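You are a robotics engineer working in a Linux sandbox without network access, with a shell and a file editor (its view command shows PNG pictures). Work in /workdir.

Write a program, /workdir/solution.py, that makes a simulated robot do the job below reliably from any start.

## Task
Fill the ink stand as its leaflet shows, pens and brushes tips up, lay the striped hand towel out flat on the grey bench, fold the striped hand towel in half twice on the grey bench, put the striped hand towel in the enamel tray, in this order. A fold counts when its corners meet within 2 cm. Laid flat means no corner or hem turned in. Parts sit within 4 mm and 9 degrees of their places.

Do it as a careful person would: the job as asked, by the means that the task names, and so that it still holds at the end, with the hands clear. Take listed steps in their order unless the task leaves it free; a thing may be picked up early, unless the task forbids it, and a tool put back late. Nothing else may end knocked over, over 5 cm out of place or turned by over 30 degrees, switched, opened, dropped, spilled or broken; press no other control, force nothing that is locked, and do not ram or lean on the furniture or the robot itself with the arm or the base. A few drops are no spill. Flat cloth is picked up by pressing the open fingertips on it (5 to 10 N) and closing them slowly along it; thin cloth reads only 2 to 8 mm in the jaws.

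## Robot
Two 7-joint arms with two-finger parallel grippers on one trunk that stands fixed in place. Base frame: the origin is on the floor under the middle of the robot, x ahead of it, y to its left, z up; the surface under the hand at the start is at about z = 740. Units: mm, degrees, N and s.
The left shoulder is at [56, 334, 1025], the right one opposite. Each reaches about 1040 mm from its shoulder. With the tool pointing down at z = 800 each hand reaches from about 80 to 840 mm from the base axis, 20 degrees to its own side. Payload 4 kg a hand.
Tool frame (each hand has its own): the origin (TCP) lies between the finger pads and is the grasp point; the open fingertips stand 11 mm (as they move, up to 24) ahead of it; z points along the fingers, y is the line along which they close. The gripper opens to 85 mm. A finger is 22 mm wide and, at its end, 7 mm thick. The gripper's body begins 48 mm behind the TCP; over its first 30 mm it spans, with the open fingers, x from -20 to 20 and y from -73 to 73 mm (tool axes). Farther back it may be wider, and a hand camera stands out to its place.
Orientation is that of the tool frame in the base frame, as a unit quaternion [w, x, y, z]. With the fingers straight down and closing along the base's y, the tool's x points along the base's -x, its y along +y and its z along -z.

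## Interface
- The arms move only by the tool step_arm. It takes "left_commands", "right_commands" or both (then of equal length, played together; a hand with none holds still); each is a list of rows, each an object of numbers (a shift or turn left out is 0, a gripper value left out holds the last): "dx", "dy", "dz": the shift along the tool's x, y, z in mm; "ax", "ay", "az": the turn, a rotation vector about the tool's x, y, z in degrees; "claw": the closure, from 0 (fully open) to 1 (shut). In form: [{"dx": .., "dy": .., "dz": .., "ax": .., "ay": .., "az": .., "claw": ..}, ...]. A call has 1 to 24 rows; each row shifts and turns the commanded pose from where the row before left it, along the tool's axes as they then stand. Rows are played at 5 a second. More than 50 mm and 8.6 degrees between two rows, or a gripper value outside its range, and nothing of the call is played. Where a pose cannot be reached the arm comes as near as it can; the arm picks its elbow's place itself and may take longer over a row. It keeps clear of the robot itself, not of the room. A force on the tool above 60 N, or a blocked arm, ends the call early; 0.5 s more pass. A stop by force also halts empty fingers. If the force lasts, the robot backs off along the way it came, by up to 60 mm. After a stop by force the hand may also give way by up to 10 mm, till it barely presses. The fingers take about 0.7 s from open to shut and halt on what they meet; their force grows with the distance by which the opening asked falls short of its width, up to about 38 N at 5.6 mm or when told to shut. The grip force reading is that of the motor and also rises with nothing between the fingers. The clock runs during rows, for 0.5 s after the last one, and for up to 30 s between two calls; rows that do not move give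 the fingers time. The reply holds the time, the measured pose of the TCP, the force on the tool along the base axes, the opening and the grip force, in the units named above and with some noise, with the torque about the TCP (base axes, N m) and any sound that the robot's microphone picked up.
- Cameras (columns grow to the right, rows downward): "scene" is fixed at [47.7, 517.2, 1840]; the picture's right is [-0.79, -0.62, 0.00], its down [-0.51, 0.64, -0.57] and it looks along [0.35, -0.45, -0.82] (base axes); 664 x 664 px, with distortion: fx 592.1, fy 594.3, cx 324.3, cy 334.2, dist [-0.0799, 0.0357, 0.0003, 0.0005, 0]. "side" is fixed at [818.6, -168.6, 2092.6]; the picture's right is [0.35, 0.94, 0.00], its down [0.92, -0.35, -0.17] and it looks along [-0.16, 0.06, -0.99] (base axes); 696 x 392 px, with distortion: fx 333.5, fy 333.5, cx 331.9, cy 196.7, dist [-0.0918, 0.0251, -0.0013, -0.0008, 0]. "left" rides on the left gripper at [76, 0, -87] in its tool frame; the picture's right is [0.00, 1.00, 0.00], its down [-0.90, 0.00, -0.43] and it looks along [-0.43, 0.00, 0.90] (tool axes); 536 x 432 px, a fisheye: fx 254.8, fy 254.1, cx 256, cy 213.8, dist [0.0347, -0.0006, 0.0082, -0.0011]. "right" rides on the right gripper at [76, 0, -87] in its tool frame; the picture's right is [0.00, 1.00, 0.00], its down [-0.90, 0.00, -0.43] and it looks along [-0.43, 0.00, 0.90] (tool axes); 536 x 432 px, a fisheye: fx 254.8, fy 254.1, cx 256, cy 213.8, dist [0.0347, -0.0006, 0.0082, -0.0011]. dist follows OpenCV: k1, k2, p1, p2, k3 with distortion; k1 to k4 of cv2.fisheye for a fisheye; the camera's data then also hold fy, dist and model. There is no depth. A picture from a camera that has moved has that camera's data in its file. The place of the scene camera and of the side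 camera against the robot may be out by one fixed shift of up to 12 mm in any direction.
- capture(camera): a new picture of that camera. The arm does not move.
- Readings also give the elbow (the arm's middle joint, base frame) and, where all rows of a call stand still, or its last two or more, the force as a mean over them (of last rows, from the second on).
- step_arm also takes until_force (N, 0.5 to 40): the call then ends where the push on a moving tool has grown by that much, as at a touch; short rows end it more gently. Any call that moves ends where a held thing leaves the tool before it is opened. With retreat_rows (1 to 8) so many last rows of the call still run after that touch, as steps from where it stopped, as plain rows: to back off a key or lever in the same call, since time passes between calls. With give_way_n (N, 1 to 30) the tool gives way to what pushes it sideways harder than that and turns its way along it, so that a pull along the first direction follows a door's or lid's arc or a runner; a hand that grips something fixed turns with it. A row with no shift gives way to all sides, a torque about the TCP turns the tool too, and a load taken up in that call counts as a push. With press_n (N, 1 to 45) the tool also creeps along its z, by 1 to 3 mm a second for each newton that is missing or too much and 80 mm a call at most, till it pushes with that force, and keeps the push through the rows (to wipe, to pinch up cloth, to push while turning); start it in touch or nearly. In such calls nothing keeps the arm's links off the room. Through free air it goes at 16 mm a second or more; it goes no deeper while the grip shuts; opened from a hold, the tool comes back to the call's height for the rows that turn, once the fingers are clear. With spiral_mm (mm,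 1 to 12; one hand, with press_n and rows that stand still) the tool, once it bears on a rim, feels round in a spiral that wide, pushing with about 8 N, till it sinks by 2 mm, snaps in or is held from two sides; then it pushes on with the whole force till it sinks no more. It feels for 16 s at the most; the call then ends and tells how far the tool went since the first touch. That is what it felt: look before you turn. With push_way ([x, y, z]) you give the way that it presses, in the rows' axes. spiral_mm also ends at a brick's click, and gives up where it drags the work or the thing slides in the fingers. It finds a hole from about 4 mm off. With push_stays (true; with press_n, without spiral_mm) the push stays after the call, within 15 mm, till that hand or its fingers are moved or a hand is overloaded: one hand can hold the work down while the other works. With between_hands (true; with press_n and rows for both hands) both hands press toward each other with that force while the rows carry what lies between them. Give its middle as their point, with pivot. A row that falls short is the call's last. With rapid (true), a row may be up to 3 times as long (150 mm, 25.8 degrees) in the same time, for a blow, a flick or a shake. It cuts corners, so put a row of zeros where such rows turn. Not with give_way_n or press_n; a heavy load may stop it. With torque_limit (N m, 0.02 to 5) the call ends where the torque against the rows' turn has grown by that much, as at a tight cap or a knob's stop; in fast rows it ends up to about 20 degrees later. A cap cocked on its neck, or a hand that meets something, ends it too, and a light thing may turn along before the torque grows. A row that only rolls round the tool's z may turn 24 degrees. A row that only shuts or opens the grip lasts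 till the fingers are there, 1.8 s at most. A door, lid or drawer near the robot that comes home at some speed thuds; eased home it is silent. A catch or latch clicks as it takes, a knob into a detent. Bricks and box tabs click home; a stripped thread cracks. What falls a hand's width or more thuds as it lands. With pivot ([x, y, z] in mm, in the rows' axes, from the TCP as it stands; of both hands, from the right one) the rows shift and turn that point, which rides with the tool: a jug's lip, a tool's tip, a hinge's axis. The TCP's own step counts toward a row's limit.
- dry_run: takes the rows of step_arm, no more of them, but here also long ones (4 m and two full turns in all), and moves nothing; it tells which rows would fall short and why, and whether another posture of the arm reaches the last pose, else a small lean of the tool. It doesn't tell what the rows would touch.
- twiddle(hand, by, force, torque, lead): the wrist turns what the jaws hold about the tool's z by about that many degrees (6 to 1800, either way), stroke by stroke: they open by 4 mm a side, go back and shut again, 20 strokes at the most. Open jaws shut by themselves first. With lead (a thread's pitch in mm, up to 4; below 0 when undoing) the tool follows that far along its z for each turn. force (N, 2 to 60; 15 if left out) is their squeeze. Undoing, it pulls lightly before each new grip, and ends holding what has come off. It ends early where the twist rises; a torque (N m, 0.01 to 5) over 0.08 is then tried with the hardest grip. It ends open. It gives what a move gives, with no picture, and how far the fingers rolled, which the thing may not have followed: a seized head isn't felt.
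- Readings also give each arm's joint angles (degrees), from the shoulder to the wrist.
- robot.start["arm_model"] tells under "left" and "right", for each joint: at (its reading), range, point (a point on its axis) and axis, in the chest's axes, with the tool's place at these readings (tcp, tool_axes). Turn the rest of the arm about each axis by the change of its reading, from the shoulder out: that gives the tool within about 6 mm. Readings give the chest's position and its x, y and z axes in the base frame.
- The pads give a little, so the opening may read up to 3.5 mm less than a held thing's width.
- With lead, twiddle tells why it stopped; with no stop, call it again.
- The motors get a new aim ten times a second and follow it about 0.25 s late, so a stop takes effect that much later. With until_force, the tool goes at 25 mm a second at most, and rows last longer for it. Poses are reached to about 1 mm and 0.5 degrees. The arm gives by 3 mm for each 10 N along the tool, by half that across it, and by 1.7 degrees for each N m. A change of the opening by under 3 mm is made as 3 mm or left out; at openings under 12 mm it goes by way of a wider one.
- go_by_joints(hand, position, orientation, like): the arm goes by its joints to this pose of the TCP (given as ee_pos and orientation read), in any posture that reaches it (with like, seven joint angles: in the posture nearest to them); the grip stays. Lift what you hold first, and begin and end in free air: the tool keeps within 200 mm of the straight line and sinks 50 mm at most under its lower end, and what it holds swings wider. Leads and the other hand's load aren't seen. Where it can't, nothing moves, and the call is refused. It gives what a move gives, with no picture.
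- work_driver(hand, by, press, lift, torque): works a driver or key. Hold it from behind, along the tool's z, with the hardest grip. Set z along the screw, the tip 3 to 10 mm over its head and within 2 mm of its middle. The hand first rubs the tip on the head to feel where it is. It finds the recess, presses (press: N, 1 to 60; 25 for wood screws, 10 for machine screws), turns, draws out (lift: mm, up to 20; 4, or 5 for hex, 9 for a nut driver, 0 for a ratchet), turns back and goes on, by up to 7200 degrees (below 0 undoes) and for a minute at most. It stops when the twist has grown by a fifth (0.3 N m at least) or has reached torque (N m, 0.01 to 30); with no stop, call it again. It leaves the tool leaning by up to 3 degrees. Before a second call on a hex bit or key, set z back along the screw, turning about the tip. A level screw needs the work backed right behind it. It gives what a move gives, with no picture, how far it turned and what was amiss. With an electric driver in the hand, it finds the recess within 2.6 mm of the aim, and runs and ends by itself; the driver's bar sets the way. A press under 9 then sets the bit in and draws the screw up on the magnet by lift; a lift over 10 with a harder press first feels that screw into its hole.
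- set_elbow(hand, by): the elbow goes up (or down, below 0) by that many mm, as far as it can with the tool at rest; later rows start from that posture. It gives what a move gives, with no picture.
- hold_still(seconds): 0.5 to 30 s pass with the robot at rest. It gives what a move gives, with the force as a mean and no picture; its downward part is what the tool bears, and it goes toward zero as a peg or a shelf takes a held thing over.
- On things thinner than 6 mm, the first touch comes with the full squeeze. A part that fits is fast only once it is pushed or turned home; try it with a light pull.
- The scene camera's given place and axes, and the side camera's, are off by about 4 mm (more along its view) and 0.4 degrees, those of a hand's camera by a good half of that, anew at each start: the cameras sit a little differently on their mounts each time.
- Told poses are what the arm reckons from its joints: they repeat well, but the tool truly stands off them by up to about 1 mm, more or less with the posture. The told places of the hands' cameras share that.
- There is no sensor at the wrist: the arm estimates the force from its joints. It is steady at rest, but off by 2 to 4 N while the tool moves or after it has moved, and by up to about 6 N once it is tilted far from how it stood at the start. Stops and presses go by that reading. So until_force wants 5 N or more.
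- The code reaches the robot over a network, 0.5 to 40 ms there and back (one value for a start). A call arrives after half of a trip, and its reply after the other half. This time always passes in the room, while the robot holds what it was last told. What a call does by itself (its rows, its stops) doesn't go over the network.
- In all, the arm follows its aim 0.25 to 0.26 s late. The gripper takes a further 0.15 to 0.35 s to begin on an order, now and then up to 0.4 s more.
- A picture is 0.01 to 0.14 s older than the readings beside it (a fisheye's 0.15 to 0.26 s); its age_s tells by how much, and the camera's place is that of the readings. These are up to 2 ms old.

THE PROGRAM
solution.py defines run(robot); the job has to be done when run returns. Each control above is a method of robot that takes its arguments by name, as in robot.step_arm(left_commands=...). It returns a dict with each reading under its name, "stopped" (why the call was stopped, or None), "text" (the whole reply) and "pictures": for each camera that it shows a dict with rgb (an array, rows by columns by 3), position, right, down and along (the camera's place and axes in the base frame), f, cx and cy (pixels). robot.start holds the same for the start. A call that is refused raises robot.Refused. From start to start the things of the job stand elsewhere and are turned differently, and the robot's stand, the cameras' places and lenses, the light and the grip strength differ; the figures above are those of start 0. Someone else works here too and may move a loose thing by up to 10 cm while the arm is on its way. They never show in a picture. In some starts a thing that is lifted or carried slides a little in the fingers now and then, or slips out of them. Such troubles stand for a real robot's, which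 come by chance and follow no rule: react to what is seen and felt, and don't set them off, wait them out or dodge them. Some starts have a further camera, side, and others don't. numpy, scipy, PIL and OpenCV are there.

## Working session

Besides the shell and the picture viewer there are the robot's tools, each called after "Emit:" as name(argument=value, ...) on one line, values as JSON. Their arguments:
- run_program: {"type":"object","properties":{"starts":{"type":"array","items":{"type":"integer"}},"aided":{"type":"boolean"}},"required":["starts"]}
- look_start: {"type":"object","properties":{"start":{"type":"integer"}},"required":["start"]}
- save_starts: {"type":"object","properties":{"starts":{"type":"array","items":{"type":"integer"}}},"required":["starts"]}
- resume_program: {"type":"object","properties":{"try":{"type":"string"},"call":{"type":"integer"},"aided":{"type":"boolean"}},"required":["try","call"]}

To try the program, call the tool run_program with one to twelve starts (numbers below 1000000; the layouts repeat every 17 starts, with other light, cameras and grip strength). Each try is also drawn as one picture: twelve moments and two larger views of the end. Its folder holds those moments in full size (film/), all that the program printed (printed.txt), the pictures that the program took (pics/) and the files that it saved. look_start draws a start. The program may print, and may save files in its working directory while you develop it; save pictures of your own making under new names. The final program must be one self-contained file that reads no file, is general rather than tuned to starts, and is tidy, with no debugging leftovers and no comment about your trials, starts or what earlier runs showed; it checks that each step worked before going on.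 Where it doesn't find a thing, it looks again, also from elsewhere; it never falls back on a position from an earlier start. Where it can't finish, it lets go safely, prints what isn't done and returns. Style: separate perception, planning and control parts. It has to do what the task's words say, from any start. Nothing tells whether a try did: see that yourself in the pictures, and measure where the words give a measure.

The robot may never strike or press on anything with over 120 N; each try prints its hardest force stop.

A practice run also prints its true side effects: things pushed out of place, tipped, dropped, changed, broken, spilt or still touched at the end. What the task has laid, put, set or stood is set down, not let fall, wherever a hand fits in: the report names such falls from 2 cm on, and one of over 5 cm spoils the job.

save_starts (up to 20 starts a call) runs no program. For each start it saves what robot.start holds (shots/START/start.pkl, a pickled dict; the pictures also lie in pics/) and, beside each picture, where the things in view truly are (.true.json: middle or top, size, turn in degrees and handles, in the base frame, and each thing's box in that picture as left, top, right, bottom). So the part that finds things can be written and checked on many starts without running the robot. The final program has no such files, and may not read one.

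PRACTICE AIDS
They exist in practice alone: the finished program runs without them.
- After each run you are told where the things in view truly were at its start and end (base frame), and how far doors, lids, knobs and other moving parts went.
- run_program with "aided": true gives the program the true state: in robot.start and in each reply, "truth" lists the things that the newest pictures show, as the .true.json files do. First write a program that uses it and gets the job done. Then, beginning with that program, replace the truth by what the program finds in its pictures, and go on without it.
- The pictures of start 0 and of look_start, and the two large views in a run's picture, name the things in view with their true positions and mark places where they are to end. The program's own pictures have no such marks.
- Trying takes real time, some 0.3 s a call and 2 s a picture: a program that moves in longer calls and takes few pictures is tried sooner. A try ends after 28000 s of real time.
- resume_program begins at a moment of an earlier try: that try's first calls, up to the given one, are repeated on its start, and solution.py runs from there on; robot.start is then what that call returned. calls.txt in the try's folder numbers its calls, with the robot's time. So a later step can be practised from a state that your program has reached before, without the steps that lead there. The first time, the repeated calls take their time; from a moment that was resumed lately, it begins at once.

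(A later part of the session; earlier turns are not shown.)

```bash
cd /workdir; cat src/c2_towel.py src/b4_towel.py
```

```text
# --------------------------------------------------------------------------------------
# Planning: the towel
# --------------------------------------------------------------------------------------

HEM_OPENING, HEM_DEPTH, HEM_OFFSET = 44.0, 27.0, 13.0
LONG_SPAN, HANGING = TOWEL_LENGTH - 2 * HEM_OFFSET, 200.0
PAST_EDGE, EDGE_CLEARANCE, EDGE_LEAN = 10.0, 45.0, 32.0
RIDGE_OPENINGS, PACKET_OPENING = {"left": 70.0, "right": 78.0}, 56.0
TENT_HEIGHT, TENT_INSET = 35.0, 12.0


def tip_pose(point, facing, lean=(0.0, 0.0)):
    """The tool pose that has the closed fingertips at a point."""
    axes = tool_axes(facing, lean)
    return Pose(np.asarray(point, float) - axes[:, 2] * FINGER_REACH, axes)


def tip_of(pose):
    return pose.place(UP * FINGER_REACH)


def first_in_reach(hand, poses):
    return next((pose for pose in poses if reachable(hand, pose, 180.0)), poses[-1])


def flat_place(relief, scene):
    """The frame of the open towel on the bench, x along its stripes, with the most room for it and the fingers."""
    shares = np.linspace(-0.5, 0.5, 15)
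    sides = [(grid([-0.5], shares), 9.0), (grid([0.5], shares), 30.0), (grid(shares, [-0.5, 0.5]), 14.0)]
    rim = np.vstack([points for points, _ in sides]) * [TOWEL_WIDTH, TOWEL_LENGTH]
    wanted = np.concatenate([np.full(len(points), room) for points, room in sides])
    middles = grid(scene.front + TOWEL_WIDTH / 2 + np.arange(4.0, 90.0, 3.0), scene.stand.point[1] + np.arange(-150.0, 200.0, 4.0))
    best = None
    for yaw in np.arange(-16.0, 16.1, 2.0):
        spare = relief.plan.values(relief.room, middles[:, None] + rim @ turn_z(yaw)[:2, :2].T) - wanted
        scores = -np.log(np.exp(-spare / 6.0).sum(1)) * 6.0 - 0.15 * abs(yaw)
        if best is None or scores.max() > best[0]:
            best = scores.max(), level_frame(middles[scores.argmax()], BENCH_Z, yaw)
    return best[1]


@dataclass
class Hold:
    """A pinch on the towel: where the tool presses, and how it shifts while the jaws close."""
    hand: str
    tool: Pose
    opening: float
    shift: np.ndarray
    camera_inward: bool = True
    corner: Corner = None
    tilt: float = 0.0
    layered: bool = False
    thickness: tuple = (0.5, 20.0)

    def again(self, opening):
        """A pinch at the place where this one's jaws met."""
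        return replace(self, tool=self.tool.shifted(at(self.shift, 0.0)), opening=opening, shift=np.zeros(2))

    def pose(self, frame, x, y, height, lean=(0.0, 0.0)):
        """The tool over a point of a frame with its jaws closing along x; y, also of the lean, is towards the hand's own side."""
        side = SIDE[self.hand]
        axes = frame.axes @ turn([0.0, lean[0], 0.0]) @ tool_axes(-90.0 * side * (1.0 if self.camera_inward else -1.0), (0.0, side * (lean[1] + self.tilt)))
        return Pose(frame.place([x, y * side, height]) - axes[:, 2] * FINGER_REACH, axes)

    def near_pose(self, frame, x, y, height, lean=0.0):
        """Close to the robot the wrist has to lean ahead: as little as will do."""
        poses = [self.pose(frame, x, y, height, (more, 0.0)) for more in np.arange(lean, max(lean, 44.0) + 1.0, 2.0)]
        return next((pose for pose in poses if reachable(self.hand, pose.shifted([-6.0, 0.0, 0.0]), 180.0)), poses[-1])


def pinch_pose(hand, point, facing, opening, relief, scene):
    """A tool with both open fingertips just over the ground, leaning only about the line of its jaws; None if there is none."""
    floor = scene.floor_under(point)
    for tilt in (0.0, 7.0, -7.0, 14.0, -14.0, 21.0, -21.0):
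        tool = tip_pose(at(point - way(facing) * 0.3 * tilt, floor + 5.0 + 0.2 * abs(tilt)), facing, way(facing) * tilt)
        fingers = tool.place(box_points((-4, -opening / 2 - 5, FINGER_REACH), (4, opening / 2 + 5, FINGER_REACH)))
        if reachable(hand, tool, 130.0) and fingers[:, 0].min() > scene.front and relief.clearance(tool, hand_points(opening + 2.0)) > 2.0:
            return tool
    return None


def corner_holds(hand, corner, relief, scene, other_way=False):
    """At a corner, closing across its long hem. Where little of it lies free, the outer finger sweeps it up from the bench."""
    depth, shift = (HEM_DEPTH, 0.0) if (corner.free > 46.0) != other_way else (HEM_DEPTH - 13.0, HEM_OPENING / 2)
    point, holds = corner.inside(HEM_OFFSET, depth), []
    for inward in (True, False):
        tool = pinch_pose(hand, point, heading(corner.long * (1.0 if inward else -1.0)), HEM_OPENING, relief, scene)
        if tool is not None:
            holds.append(Hold(hand, tool, HEM_OPENING, corner.short * shift, inward, corner))
    return holds


def plain_holds(hand, point, relief, scene):
    """From above on whatever lies there, with the jaws turned any way."""
    pointing = heading(at(point, 0.0) - shoulder(hand))
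    tools = [pinch_pose(hand, point, pointing + turned, HEM_OPENING, relief, scene) for turned in (0.0, 45.0, -45.0, 90.0, -90.0)]
    return [Hold(hand, tool, HEM_OPENING, np.zeros(2)) for tool in tools if tool is not None][:1]


def sliding_poses(hand, start, goal, facing, relief):
    """Closed fingertips over two points of the bench, turned alike and as near to `facing` as may be; None if there are none."""
    for lean in (0.0, 10.0, 20.0):
        for turned in (0.0, 45.0, -45.0, 90.0, -90.0, 135.0, -135.0, 180.0):
            poses = [tip_pose(at(point, BENCH_Z + 6.0), facing + turned, (lean, 0.0)) for point in (start, goal)]
            if all(reachable(hand, pose, 130.0) and relief.clearance(pose, hand_points(0.0)) > 2.0 for pose in poses):
                return poses
    return None


def hands_apart(first, second):
    """The least distance between two hands at these tool poses."""
    points = hand_points(HEM_OPENING)
    return float(np.linalg.norm(first.place(points)[:, None] - second.place(points), axis=-1).min())


def raise_route(hold, place, tool):
    """Up from where the tool is, till the towel hangs free from one hand."""
    start = place.local(tip_of(tool))
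    return [hold.pose(place, 0.4 * start[0], 0.5 * start[1] * SIDE[hold.hand], 230.0, (0.0, 10.0)),
            hold.pose(place, -5.0, -190.0, 465.0, (0.0, 30.0))]


def draw_route(hold, place):
    """Down towards the hand's own side, so that the towel trails out on the bench."""
    return [hold.pose(place, -5.0, -170.0, 400.0, (0.0, 30.0)), hold.pose(place, 10.0, 255.0, 62.0, (0.0, 10.0))]


def hang_pose(hold, place, span):
    return hold.pose(place, -20.0, span / 2, 285.0, (12.0, 0.0))


def drag_way(start, end, length):
    """Distances and heights for the hands: down till what hangs from them lands at `start`, then round it towards `end`."""
    arc = [way(angle) * length * [np.sign(end - start), 1.0] + [start, 0.0] for angle in (90.0, 68.0, 48.0, 28.0)]
    return [(start, length + 40.0), *arc]


def diagonal_route(hold, place, span, away):
    """Lay what hangs between the hands on the bench and draw it out, going away from the robot or towards it."""
    start, end = (-TOWEL_WIDTH / 2 - 20.0, 100.0) if away else (TOWEL_WIDTH / 2, -100.0)
    steps = [*drag_way(start, end, 150.0 if span > LONG_SPAN + 35.0 else HANGING), (end, 36.0)]
    return [hold.near_pose(place, x, span / 2, height, 6.0) for x, height in steps]


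def edge_route(hold, edge, span):
    """From the far side to just beyond the bench's front edge; the last pose but one is a place to look from."""
    start = TOWEL_WIDTH + 10.0
    return [*(hold.near_pose(edge, x, span / 2, height, 5.0) for x, height in drag_way(start, 0.0, HANGING)), hold.near_pose(edge, -PAST_EDGE, span / 2, 14.0)]


def second_places(anchor, held, diagonal_end, corners, tips):
    """Where the other end of the held long hem may be: corners, then mere tips, the likeliest first.

    Failing that the far end will do, unless the towel has just been laid down by that diagonal.
    """
    def beyond(point):
        return distance(point, held) > TOWEL_LENGTH + 4.0

    def fits(corner):
        return distance(corner.point, held) > 265.0 if anchor is None else corner.striped != anchor.striped and distance(corner.point, held) > 180.0

    corners = [corner for corner in corners if corner.score > 0.5 and corner.height < 16.0 and fits(corner)]
    corners.sort(key=lambda corner: beyond(corner.point) - corner_merit(corner))
    tips = [tip for tip in tips if distance(tip, held) > 220.0]
    if diagonal_end is None:
        return corners, sorted(tips, key=lambda tip: -distance(tip, held))[:2]
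    across = way(heading(diagonal_end - held) + 90.0)

    def aside(point):
        return abs((point - held[:2]) @ across)

    return ([corner for corner in corners if aside(corner.point) > 70.0 and not beyond(corner.point)],
            sorted((tip for tip in tips if aside(tip) > 70.0), key=lambda tip: -aside(tip))[:2])


def hem_to_lay_anew(cloth, frame, found, better):
    """The ends of the better long hem of an open towel, or of the worse. One that is turned in is taken where the hem begins."""
    far, near = (((x, 1) in found) + ((x, -1) in found) for x in (1, -1))
    x, ends = 1 if far == near or (far > near) == better else -1, []
    for y in (1, -1):
        end = corner_of(frame, x, y)
        along = next((along for along in np.arange(0.0, 48.0, 4.0) if cloth.covered(end.inside(along + np.array([[-3.0], [10.0]]), 5.0)) == 1.0), 48.0)
        end.point, end.striped = found[x, y].point if (x, y) in found else end.inside(along, 0.0), y > 0
        ends.append(end)
    return ends


@dataclass
class Drape:
    """How to lift the towel by a crease and lay it down again, drawn out along the x of `end`.

    `start` and `end` are frames with their origin between the hands, which are `span` apart along y; `ridge` stands
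    between the fingers and `length` hangs below them. The lower hem is sunk by `sink` beyond an `edge` and drawn over it, so that it cannot tuck under.
    """
    start: Pose
    end: Pose
    span: float
    ridge: float
    length: float
    lean: float
    edge: Pose
    sink: float

    OPENING = 22.0

    def low(self, hold):
        """The height of the fingertips' middle when the lower one is just over the ground."""
        return 4.0 + (self.OPENING / 2 + 7.0) * np.sin(np.radians(self.lean)) + 0.1 * abs(hold.tilt)

    def lift_route(self, hold):
        """Up till the towel hangs free, and round to beyond the edge."""
        shift, swing = self.edge.place([-EDGE_CLEARANCE, 0.0, 0.0]) - self.start.point, wrap(self.edge.yaw - self.start.yaw)
        return [hold.pose(level_frame(self.start.point + shift * share, self.edge.point[2], self.start.yaw + swing * share),
                          0.0, self.span / 2, self.length + 42.0, (EDGE_LEAN * share, 0.0)) for share in np.linspace(0.0, 1.0, 9)]

    def lay_route(self, hold):
        half, low, radius = self.span / 2, self.low(hold), self.length - self.sink
        arc = [(-EDGE_CLEARANCE, radius), (0.0, radius), *(way(angle) * radius for angle in (60.0, 35.0))]
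        ending = [(-20.0, low + 14.0, self.lean), (0.0, low, self.lean)]
        return [*(hold.pose(self.edge, x, half, height, (EDGE_LEAN, 0.0)) for x, height in arc),
                *(hold.pose(self.end, x, half, height, (lean, 0.0)) for x, height, lean in ending)]

    def route(self, hold):
        return self.lift_route(hold) + self.lay_route(hold)

    def retreat(self, hold):
        """Off the cloth along the fingers without lifting it, then up."""
        lean = self.lean
        ahead, up = np.sin(np.radians(lean)) * (22.0 + self.ridge), np.cos(np.radians(lean)) * 24.0
        return [hold.pose(self.end, ahead, self.span / 2, self.low(hold) + up, (0.8 * lean, 0.0)),
                hold.pose(self.end, 1.2 * ahead, self.span / 2, self.low(hold) + 75.0, (0.5 * lean, 0.0))]

    def spare(self, holds, relief):
        """The room that the hands have at the end, in mm; far below 0 if it is out of reach."""
        body = hand_points(self.OPENING)
        body = body[body[:, 2] < 0.0]
        return min(relief.clearance(pose, body) if reachable(hold.hand, pose, 135.0) else -500.0
                   for hold in holds for pose in self.lay_route(hold)[4:] + self.retreat(hold))


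def best_drape(plans, holds, relief):
    """The first of these plans that leaves the hands room, or else the least cramped."""
    return max(plans, key=lambda plan: min(6.0, plan.spare(holds, relief)))


def crease_holds(crease, span, layered, relief):
    """Both hands on a crease that is to be, the left at its near end, with their wrists tilted clear of each other and of things.

    Two layers need a taller ridge; the thickness in the left hand's jaws tells whether both are in it.
    """
    body = hand_points(RIDGE_OPENINGS["right"] if layered else HEM_OPENING)
    body = body[body[:, 2] < 0.0]

    def hold_at(hand, tilt):
        hold = Hold(hand, None, RIDGE_OPENINGS[hand] if layered else HEM_OPENING, np.zeros(2), hand == "left", None, tilt, layered)
        hold.tool = hold.pose(crease, 0.0, span / 2, 5.0 + 0.1 * abs(tilt), (-0.7 * layered, 0.0))
        if layered and hand == "left":
            hold.thickness = (3.0, 8.9)
        return hold

    def merit(holds):
        room = min(relief.clearance(hold.tool, body) if reachable(hold.hand, hold.tool) else -500.0 for hold in holds)
        return min(room, hands_apart(*(hold.tool for hold in holds)) - 18.0, 8.0) - 0.05 * sum(abs(hold.tilt) for hold in holds)

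    return max(([hold_at("left", left), hold_at("right", right)] for left in (0.0, 7.0, 14.0, 21.0) for right in (0.0, 7.0, -7.0, -14.0)), key=merit)


def middle_crease(frame, shift, swing):
    """The frame of a crease along the x of the towel's frame, shifted and swung a little; its own x points across it."""
    return level_frame(frame.place(at(shift, 0.0)), BENCH_Z, frame.yaw + 90.0 + swing)


def packet_hold(packet):
    """On the middle of the folded towel's right end: one finger rests on it, the other sweeps all layers up from the bench."""
    outward, tilt = -packet.frame.axes[:2, 1], 4.5
    point = packet.frame.point[:2] + outward * (packet.breadth / 2 + 5.0 - PACKET_OPENING / 2)
    tools = [tip_pose(at(point, BENCH_Z + 10.0), packet.frame.yaw, outward * tilt + packet.frame.axes[:2, 0] * lean) for lean in (0.0, 4.0, 8.0, 12.0)]
    return Hold("right", first_in_reach("right", tools), PACKET_OPENING, -outward * PACKET_OPENING / 2, layered=True)


def tray_route(hold, tray):
    """Draw the folded towel over the tray's left side and across it, the hand turning with what trails behind it.

    It stays low, for hanging free the towel would curl up.
    """
    start = tip_of(hold.tool)[:2] + hold.shift
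    frame = level_frame(tray.point, BENCH_Z, wrap(tray.yaw, 180.0))
    before, over, end = (frame.place([-10.0, y, 0.0])[:2] for y in (125.0, 15.0, -52.0))
    ahead = start - unit(hold.shift) * 20.0
    stations = np.array([[*ahead, 55.0, 8.0], [*before, 82.0, 15.0], [*over, 72.0, 10.0], [*end, 34.0, 0.0], [*end, 16.0, 0.0]])
    tail, route = start + unit(hold.shift) * 70.0, []
    for index in np.r_[np.linspace(0.0, 3.0, 13), 4.0]:
        x, y, height, lean = (np.interp(index, range(5), column) for column in stations.T)
        behind = unit(tail - [x, y])
        tail = [x, y] + behind * 70.0
        route.append(first_in_reach("right", [tip_pose([x, y, BENCH_Z + height], heading(behind) - 90.0, behind * lean + [more, 0.0])
                                              for more in (0.0, 5.0, 10.0)]))
    return route

# --------------------------------------------------------------------------------------
# Perception: the towel
# --------------------------------------------------------------------------------------

TOWEL_LENGTH, TOWEL_WIDTH = 354.0, 256.0
STRIPE_PERIOD, STRIPE_WIDTH = 44.4, 8.0
CLOTH_Z = BENCH_Z + 1.5
SIDES = ((1, 1), (1, -1), (-1, 1), (-1, -1))


@dataclass
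class Corner:
    """A corner of the towel with the ways of its two hems. Stripes run along the short hem; at one end one lies on it."""
    point: np.ndarray
    long: np.ndarray
    short: np.ndarray
    striped: bool
    score: float
    height: float = 0.0
    free: float = 0.0

    def inside(self, along_long, along_short):
        return self.point + self.long * along_long + self.short * along_short


def grid(first, second):
    return np.stack(np.meshgrid(first, second), -1).reshape(-1, 2).astype(float)


class Cloth:
    """The towel as it shows in one view, seen from above at the level where it lies."""

    def __init__(self, view, scene, middle, level=CLOTH_Z, tray=False):
        self.view = view
        self.plan = plan = Plan([view], middle - [240.0, 330.0], middle + [240.0, 330.0], level, 1.0)
        light, red, blue = np.moveaxis(plan.tones, -1, 0)
        self.stripe = np.clip((blue - red - 0.08) / 0.3, 0.0, 1.0) * (red < 0.0) * (blue + red < 0.2)
        cream = np.maximum((red - blue - 0.03) / 0.08, (light - 0.06) / 0.14) * (red < 0.14) * (blue > -0.17) * (light > -0.7)
        self.cover = np.clip(np.maximum(cream, 2.0 * self.stripe), 0.0, 1.0)
        other = ~plan.seen | (plan.xy[..., 0] < scene.front - 14.0)
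        if scene.tray is not None and not tray:
            other |= plan.inside(footprint(scene.tray, TRAY_SIZE + 16.0))
        if scene.stand is not None:
            other |= plan.inside(footprint(scene.stand, STAND_SIZE + 2.0))
        other |= scene.resample(scene.behind, plan)
        cloth = opened(closed((self.cover > 0.5) & ~other, 3), 3)
        pieces = blobs(cloth & grown(cloth & (plan.xy[..., 0] > scene.front + 8.0), 23), 2500)
        self.mask = max(pieces, key=lambda piece: self.stripe[piece].sum(), default=np.zeros_like(other))
        self.mask = ndimage.binary_fill_holes(self.mask)
        self.cover = np.where(shrunk(self.mask, 3), 1.0, self.cover * grown(self.mask, 4)).astype(np.float32)
        self.hidden = grown(other, 2)
        self.at_edge = plan.area(self.mask & (plan.xy[..., 0] < scene.front + 9.0)) > 200.0

    @property
    def area(self):
        return self.plan.area(self.mask)

    def covered(self, points):
        """The share of these points that the towel covers, of those that are in view."""
        seen = self.plan.values(~self.hidden, points) > 0.5
        return float((self.plan.values(self.mask, points)[seen] > 0.5).sum() / max(1, seen.sum()))

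    def stripes(self):
        return opened((self.stripe > 0.6) & self.mask, 1)

    def trail(self, tip, side):
        """How far from a hand at `tip` the stripes run on away from the robot: the least of those strips on its inner side that are in view."""
        ahead, inward = ((self.plan.xy[self.stripes()] - tip) * [1.0, -side]).T
        strips = [middle for middle in (45.0, 90.0, 135.0) if self.plan.values(~self.hidden, tip + [130.0, -side * (middle + 20.0)]) > 0.5]
        return min(ahead[np.abs(inward - middle) < 26.0].max(initial=0.0) for middle in strips or [45.0])

    def outline(self):
        contours, _ = cv2.findContours(self.mask.astype(np.uint8), cv2.RETR_EXTERNAL, cv2.CHAIN_APPROX_NONE)
        return self.plan.points(max(contours, key=len)[:, 0]) if contours else np.zeros((0, 2))

    def stripe_heading(self):
        """The way the stripes run, from -90 to 90, and how well they agree on it, from 0 to 1."""
        along_x, along_y = np.gradient(cv2.GaussianBlur(self.stripe.astype(np.float32), (0, 0), 2.0))
        doubled = ((along_x + 1j * along_y) ** 2)[shrunk(self.mask, 8)]
        return wrap(np.degrees(np.angle(doubled.sum())) / 2 + 90.0, 180.0), abs(doubled.sum()) / (abs(doubled).sum() + 1e-9)

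    def shear(self, frame):
        """By how many degrees the open towel's stripes stand off square to its long hems."""
        local = frame.local(np.c_[self.outline(), np.zeros(len(self.outline()))])
        hems = [local[(np.abs(local[:, 0] - side * TOWEL_WIDTH / 2) < 15.0) & (np.abs(local[:, 1]) < TOWEL_LENGTH / 2 - 25.0)] for side in (1, -1)]
        slopes = [np.polyfit(hem[:, 1], hem[:, 0], 1)[0] for hem in hems if len(hem) > 200]
        return float(self.stripe_heading()[0] - frame.yaw + np.degrees(np.mean(slopes))) if slopes else 0.0

    def tips(self):
        """Points a little inside the ends that stick out farthest, and last the middle."""
        core = self.plan.xy[shrunk(self.mask, 13)]
        if len(core) == 0:
            return []
        middle, tips = core.mean(0), []
        ends = [core[np.argmax(core @ way(angle))] for angle in range(0, 360, 15)]
        for end in sorted(ends, key=lambda end: -distance(end, middle)):
            if all(distance(end, tip) > 50.0 for tip in tips):
                tips.append(end)
        return tips + [core[np.linalg.norm(core - middle, axis=1).argmin()]]

    def corner_scores(self, points, longs, shorts, striped):
        """How well bare bench, cloth and stripes lie around each of these would-be corners, from 0 to 1."""
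        def mean(image, offsets):
            return self.plan.values(image, points[:, None] + offsets[:, :1] * longs[:, None] + offsets[:, 1:] * shorts[:, None]).mean(1)

        along, across = np.arange(2.0, 31.0, 4.0), np.arange(4.0, 27.0, 5.0)
        first = 0.0 if striped else STRIPE_PERIOD - STRIPE_WIDTH
        bare = 1.0 - np.maximum(self.cover, 0.5 * self.hidden)
        score = mean(bare, grid(along, [-2.5, -6.0])) * mean(bare, grid([-2.5, -6.0], along))
        score *= mean(self.cover, grid(along, [2.0, 5.0])) * mean(self.cover, grid([2.0, 5.0], along))
        score *= 1.0 - mean(self.stripe, grid(np.arange(13.0 if striped else 4.0, 31.0, 3.0), across))
        return score * (0.35 + 0.65 * mean(self.stripe, grid([first + 2.5, first + 5.5], across)))

    def free_hem(self, corner):
        """How far from a corner its short hem runs along bare bench, with no other layer over it."""
        along = np.arange(6.0, 80.0, 2.0)
        first = 0.0 if corner.striped else STRIPE_PERIOD - STRIPE_WIDTH

        def most(image, offsets):
            return np.max([self.plan.values(image, corner.inside(offset, along[:, None])) for offset in offsets], 0)

        clear = (most(1.0 - self.cover, (-4.0, -8.0, -12.0)) > 0.5) & (most(self.stripe, first + np.arange(-6.0, 15.0, 3.0)) > 0.4)
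        return float(along[np.argmin(np.r_[clear[:-1], False])])

    def best_corner(self, point, inward, reach, swing, kinds):
        """The likeliest corner near a point, with its bisector near the heading `inward`."""
        best = None
        for step, turn_step in ((2.0, 5.0), (0.7, 1.7)):
            steps, angles = np.arange(-reach, reach + 0.1, step), inward + np.arange(-swing, swing + 0.1, turn_step)
            points = np.repeat(point + grid(steps, steps), len(angles), 0)
            angles = np.tile(angles, len(steps) ** 2)
            for striped, sense in kinds:
                longs, shorts = way(angles - 45.0 * sense).T, way(angles + 45.0 * sense).T
                scores = self.corner_scores(points, longs, shorts, striped)
                index = scores.argmax()
                if best is None or scores[index] > best.score:
                    best = Corner(points[index], longs[index], shorts[index], striped, float(scores[index]))
            point, inward, reach, swing, kinds = best.point, heading(best.long + best.short), 1.4, 3.4, [kind_of(best)]
        return best

    def corners(self, least=0.25):
        """The corners that lie free on the bench, the clearest first."""
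        outline, found = self.outline(), []
        if len(outline) < 64:
            return found
        before, after = np.roll(outline, 16, 0) - outline, np.roll(outline, -16, 0) - outline
        bend = (before * after).sum(1) / (np.linalg.norm(before, axis=1) * np.linalg.norm(after, axis=1) + 1e-6)
        convex = self.plan.values(self.mask, outline + (before + after) / 4) > 0.5
        for index in np.flatnonzero((bend > -0.62) & (bend == ndimage.maximum_filter1d(bend, 21, mode="wrap")) & convex):
            inward = heading(unit(before[index]) + unit(after[index]))
            corner = self.best_corner(outline[index] - way(inward), inward, 6.0, 20.0, [(striped, sense) for striped in (True, False) for sense in (1, -1)])
            if corner.score > least and all(distance(corner.point, other.point) > 12.0 for other in found):
                found.append(corner)
        return sorted(found, key=lambda corner: -corner.score)


def kind_of(corner):
    return corner.striped, int(np.sign(wrap(heading(corner.short) - heading(corner.long))))


def seen_twice(first, second, corner):
    """The corner where two views agree on it: one that stands off the bench shows at different places in them."""
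    near, far = first.view.camera.point, second.view.camera.point
    best = None
    for height in np.arange(0.0, 56.0, 5.0):
        point = near + (at(corner.point, CLOTH_Z) - near) * (1.0 - height / (near[2] - CLOTH_Z))
        shown = far + (point - far) * (far[2] - CLOTH_Z) / (far[2] - point[2])
        other = second.best_corner(shown[:2], heading(corner.long + corner.short), 2.0, 5.0, [kind_of(corner)])
        if best is None or other.score > best.score:
            best = other
    rays = np.array([near - at(corner.point, CLOTH_Z), far - at(best.point, CLOTH_Z)])
    slopes = rays[:, :2] / rays[:, 2:]
    height = float(np.clip((best.point - corner.point) @ (slopes[0] - slopes[1]) / (np.sum((slopes[0] - slopes[1]) ** 2) + 1e-4), 0.0, 60.0))
    point = corner.point + slopes[0] * height if height > 15.0 else (corner.point + best.point) / 2
    return Corner(point, corner.long, corner.short, corner.striped, (corner.score + best.score) / 2, height, first.free_hem(corner))


def corner_of(frame, x, y):
    """The corner of an open towel on the side x, y (each 1 or -1) of its frame, which has x along the stripes."""
    point = frame.place([x * TOWEL_WIDTH / 2, y * TOWEL_LENGTH / 2, 0.0])[:2]
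    return Corner(point, -y * frame.axes[:2, 1], -x * frame.axes[:2, 0], False, 1.0, 0.0, 78.0)


def rough_frame(cloth):
    """The frame of a towel that lies mostly open, from its stripes and its outline; None if it does not."""
    if cloth.area < 0.45 * TOWEL_LENGTH * TOWEL_WIDTH:
        return None
    yaw, agreement = cloth.stripe_heading()
    axes = turn_z(yaw)[:2, :2]
    low, high = np.percentile(cloth.plan.xy[cloth.mask] @ axes, (0.3, 99.7), axis=0)
    middle = axes @ [high[0] - TOWEL_WIDTH / 2 if cloth.at_edge else (low[0] + high[0]) / 2, (low[1] + high[1]) / 2]
    inside = grid(np.linspace(-0.48, 0.48, 20) * TOWEL_WIDTH, np.linspace(-0.48, 0.48, 28) * TOWEL_LENGTH)
    return level_frame(middle, BENCH_Z, yaw) if agreement > 0.85 and cloth.covered(middle + inside @ axes.T) > 0.86 else None


def open_frame(cloth, corners):
    """If the towel lies mostly open: its frame, and by their sides those of its corners that lie out."""
    rough, found = rough_frame(cloth), {}
    if rough is None:
        return None, found
    for side in SIDES:
        near = [corner for corner in corners if corner.score > 0.5 and distance(corner.point, corner_of(rough, *side).point) < 24.0]
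        if near and angle_between(near[0].long, corner_of(rough, *side).long) < 25.0:
            found[side] = near[0]
    if len(found) < 2:
        return rough, {}
    points, sides = np.array([corner.point for corner in found.values()]), np.array(list(found))

    def misses(guess):
        placed = guess[:2] + sides * [TOWEL_WIDTH / 2, TOWEL_LENGTH / 2] @ turn_z(guess[2])[:2, :2].T
        return np.r_[(placed - points).ravel(), guess[2] - rough.yaw]

    fit = least_squares(misses, [*rough.point[:2], rough.yaw], loss="soft_l1", f_scale=3.0)
    lengths = np.linalg.norm(fit.fun[:-1].reshape(-1, 2), axis=1)
    return level_frame(fit.x[:2], BENCH_Z, fit.x[2]), {side: corner for (side, corner), length in zip(found.items(), lengths) if length < 10.5}


def lies_flat(cloth, frame, found, curl):
    """Whether all corners lie out, none curled higher than `curl`, and the towel covers its frame up to the rim on all sides."""
    if len(found) < 4 or max(corner.height for corner in found.values()) > curl:
        return False
    along = np.linspace(-1.0, 1.0, 30)
    rims = [grid([side], along) for side in (1, -1)] + [grid(along, [side]) for side in (1, -1)]
    return all(cloth.covered(frame.point[:2] + rim * [TOWEL_WIDTH / 2 - 11.0, TOWEL_LENGTH / 2 - 11.0] @ frame.axes[:2, :2].T) > 0.9 for rim in rims)


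@dataclass
class Folded:
    """The outline of the folded towel: a frame with x across its long side, its size, and how much of that it fills."""
    frame: Pose
    breadth: float
    depth: float
    filled: float

    @classmethod
    def of(cls, cloth):
        if not cloth.mask.any():
            return None
        middle, angle, breadth, depth = cloth.plan.rectangle(cloth.mask)
        return cls(level_frame(middle, BENCH_Z, wrap(angle - 90.0, 180.0)), breadth, depth, cloth.area / (breadth * depth))

    def measures(self, size, spare):
        """Whether it has about this breadth and depth: layers that miss each other make it larger."""
        excess = np.array([self.breadth, self.depth]) - size
        return bool(((-20.0 < excess) & (excess < spare)).all() and self.filled > 0.86 and abs(self.frame.yaw) < 25.0)


def lies_in_tray(cloth, tray):
    """Whether the stripes show inside the tray alone, on a patch the size of the folded towel."""
    stripes = cloth.stripes()
    if cloth.plan.area(stripes) < 2.0 * STRIPE_WIDTH * TOWEL_WIDTH / 2:
        return False
    _, _, length, width = cloth.plan.rectangle(stripes)
    outside = stripes & ~cloth.plan.inside(footprint(tray, TRAY_SIZE))
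    return bool(cloth.plan.area(outside) < 60.0 and length < 200.0 and width < 160.0)


def clear_corners(corners):
    return [corner for corner in corners if corner.score > 0.55 and corner.height < 16.0]


def corner_merit(corner):
    """How sure a pinch there is to take this corner and nothing else."""
    return corner.score + min(corner.free, 50.0) / 100.0
```

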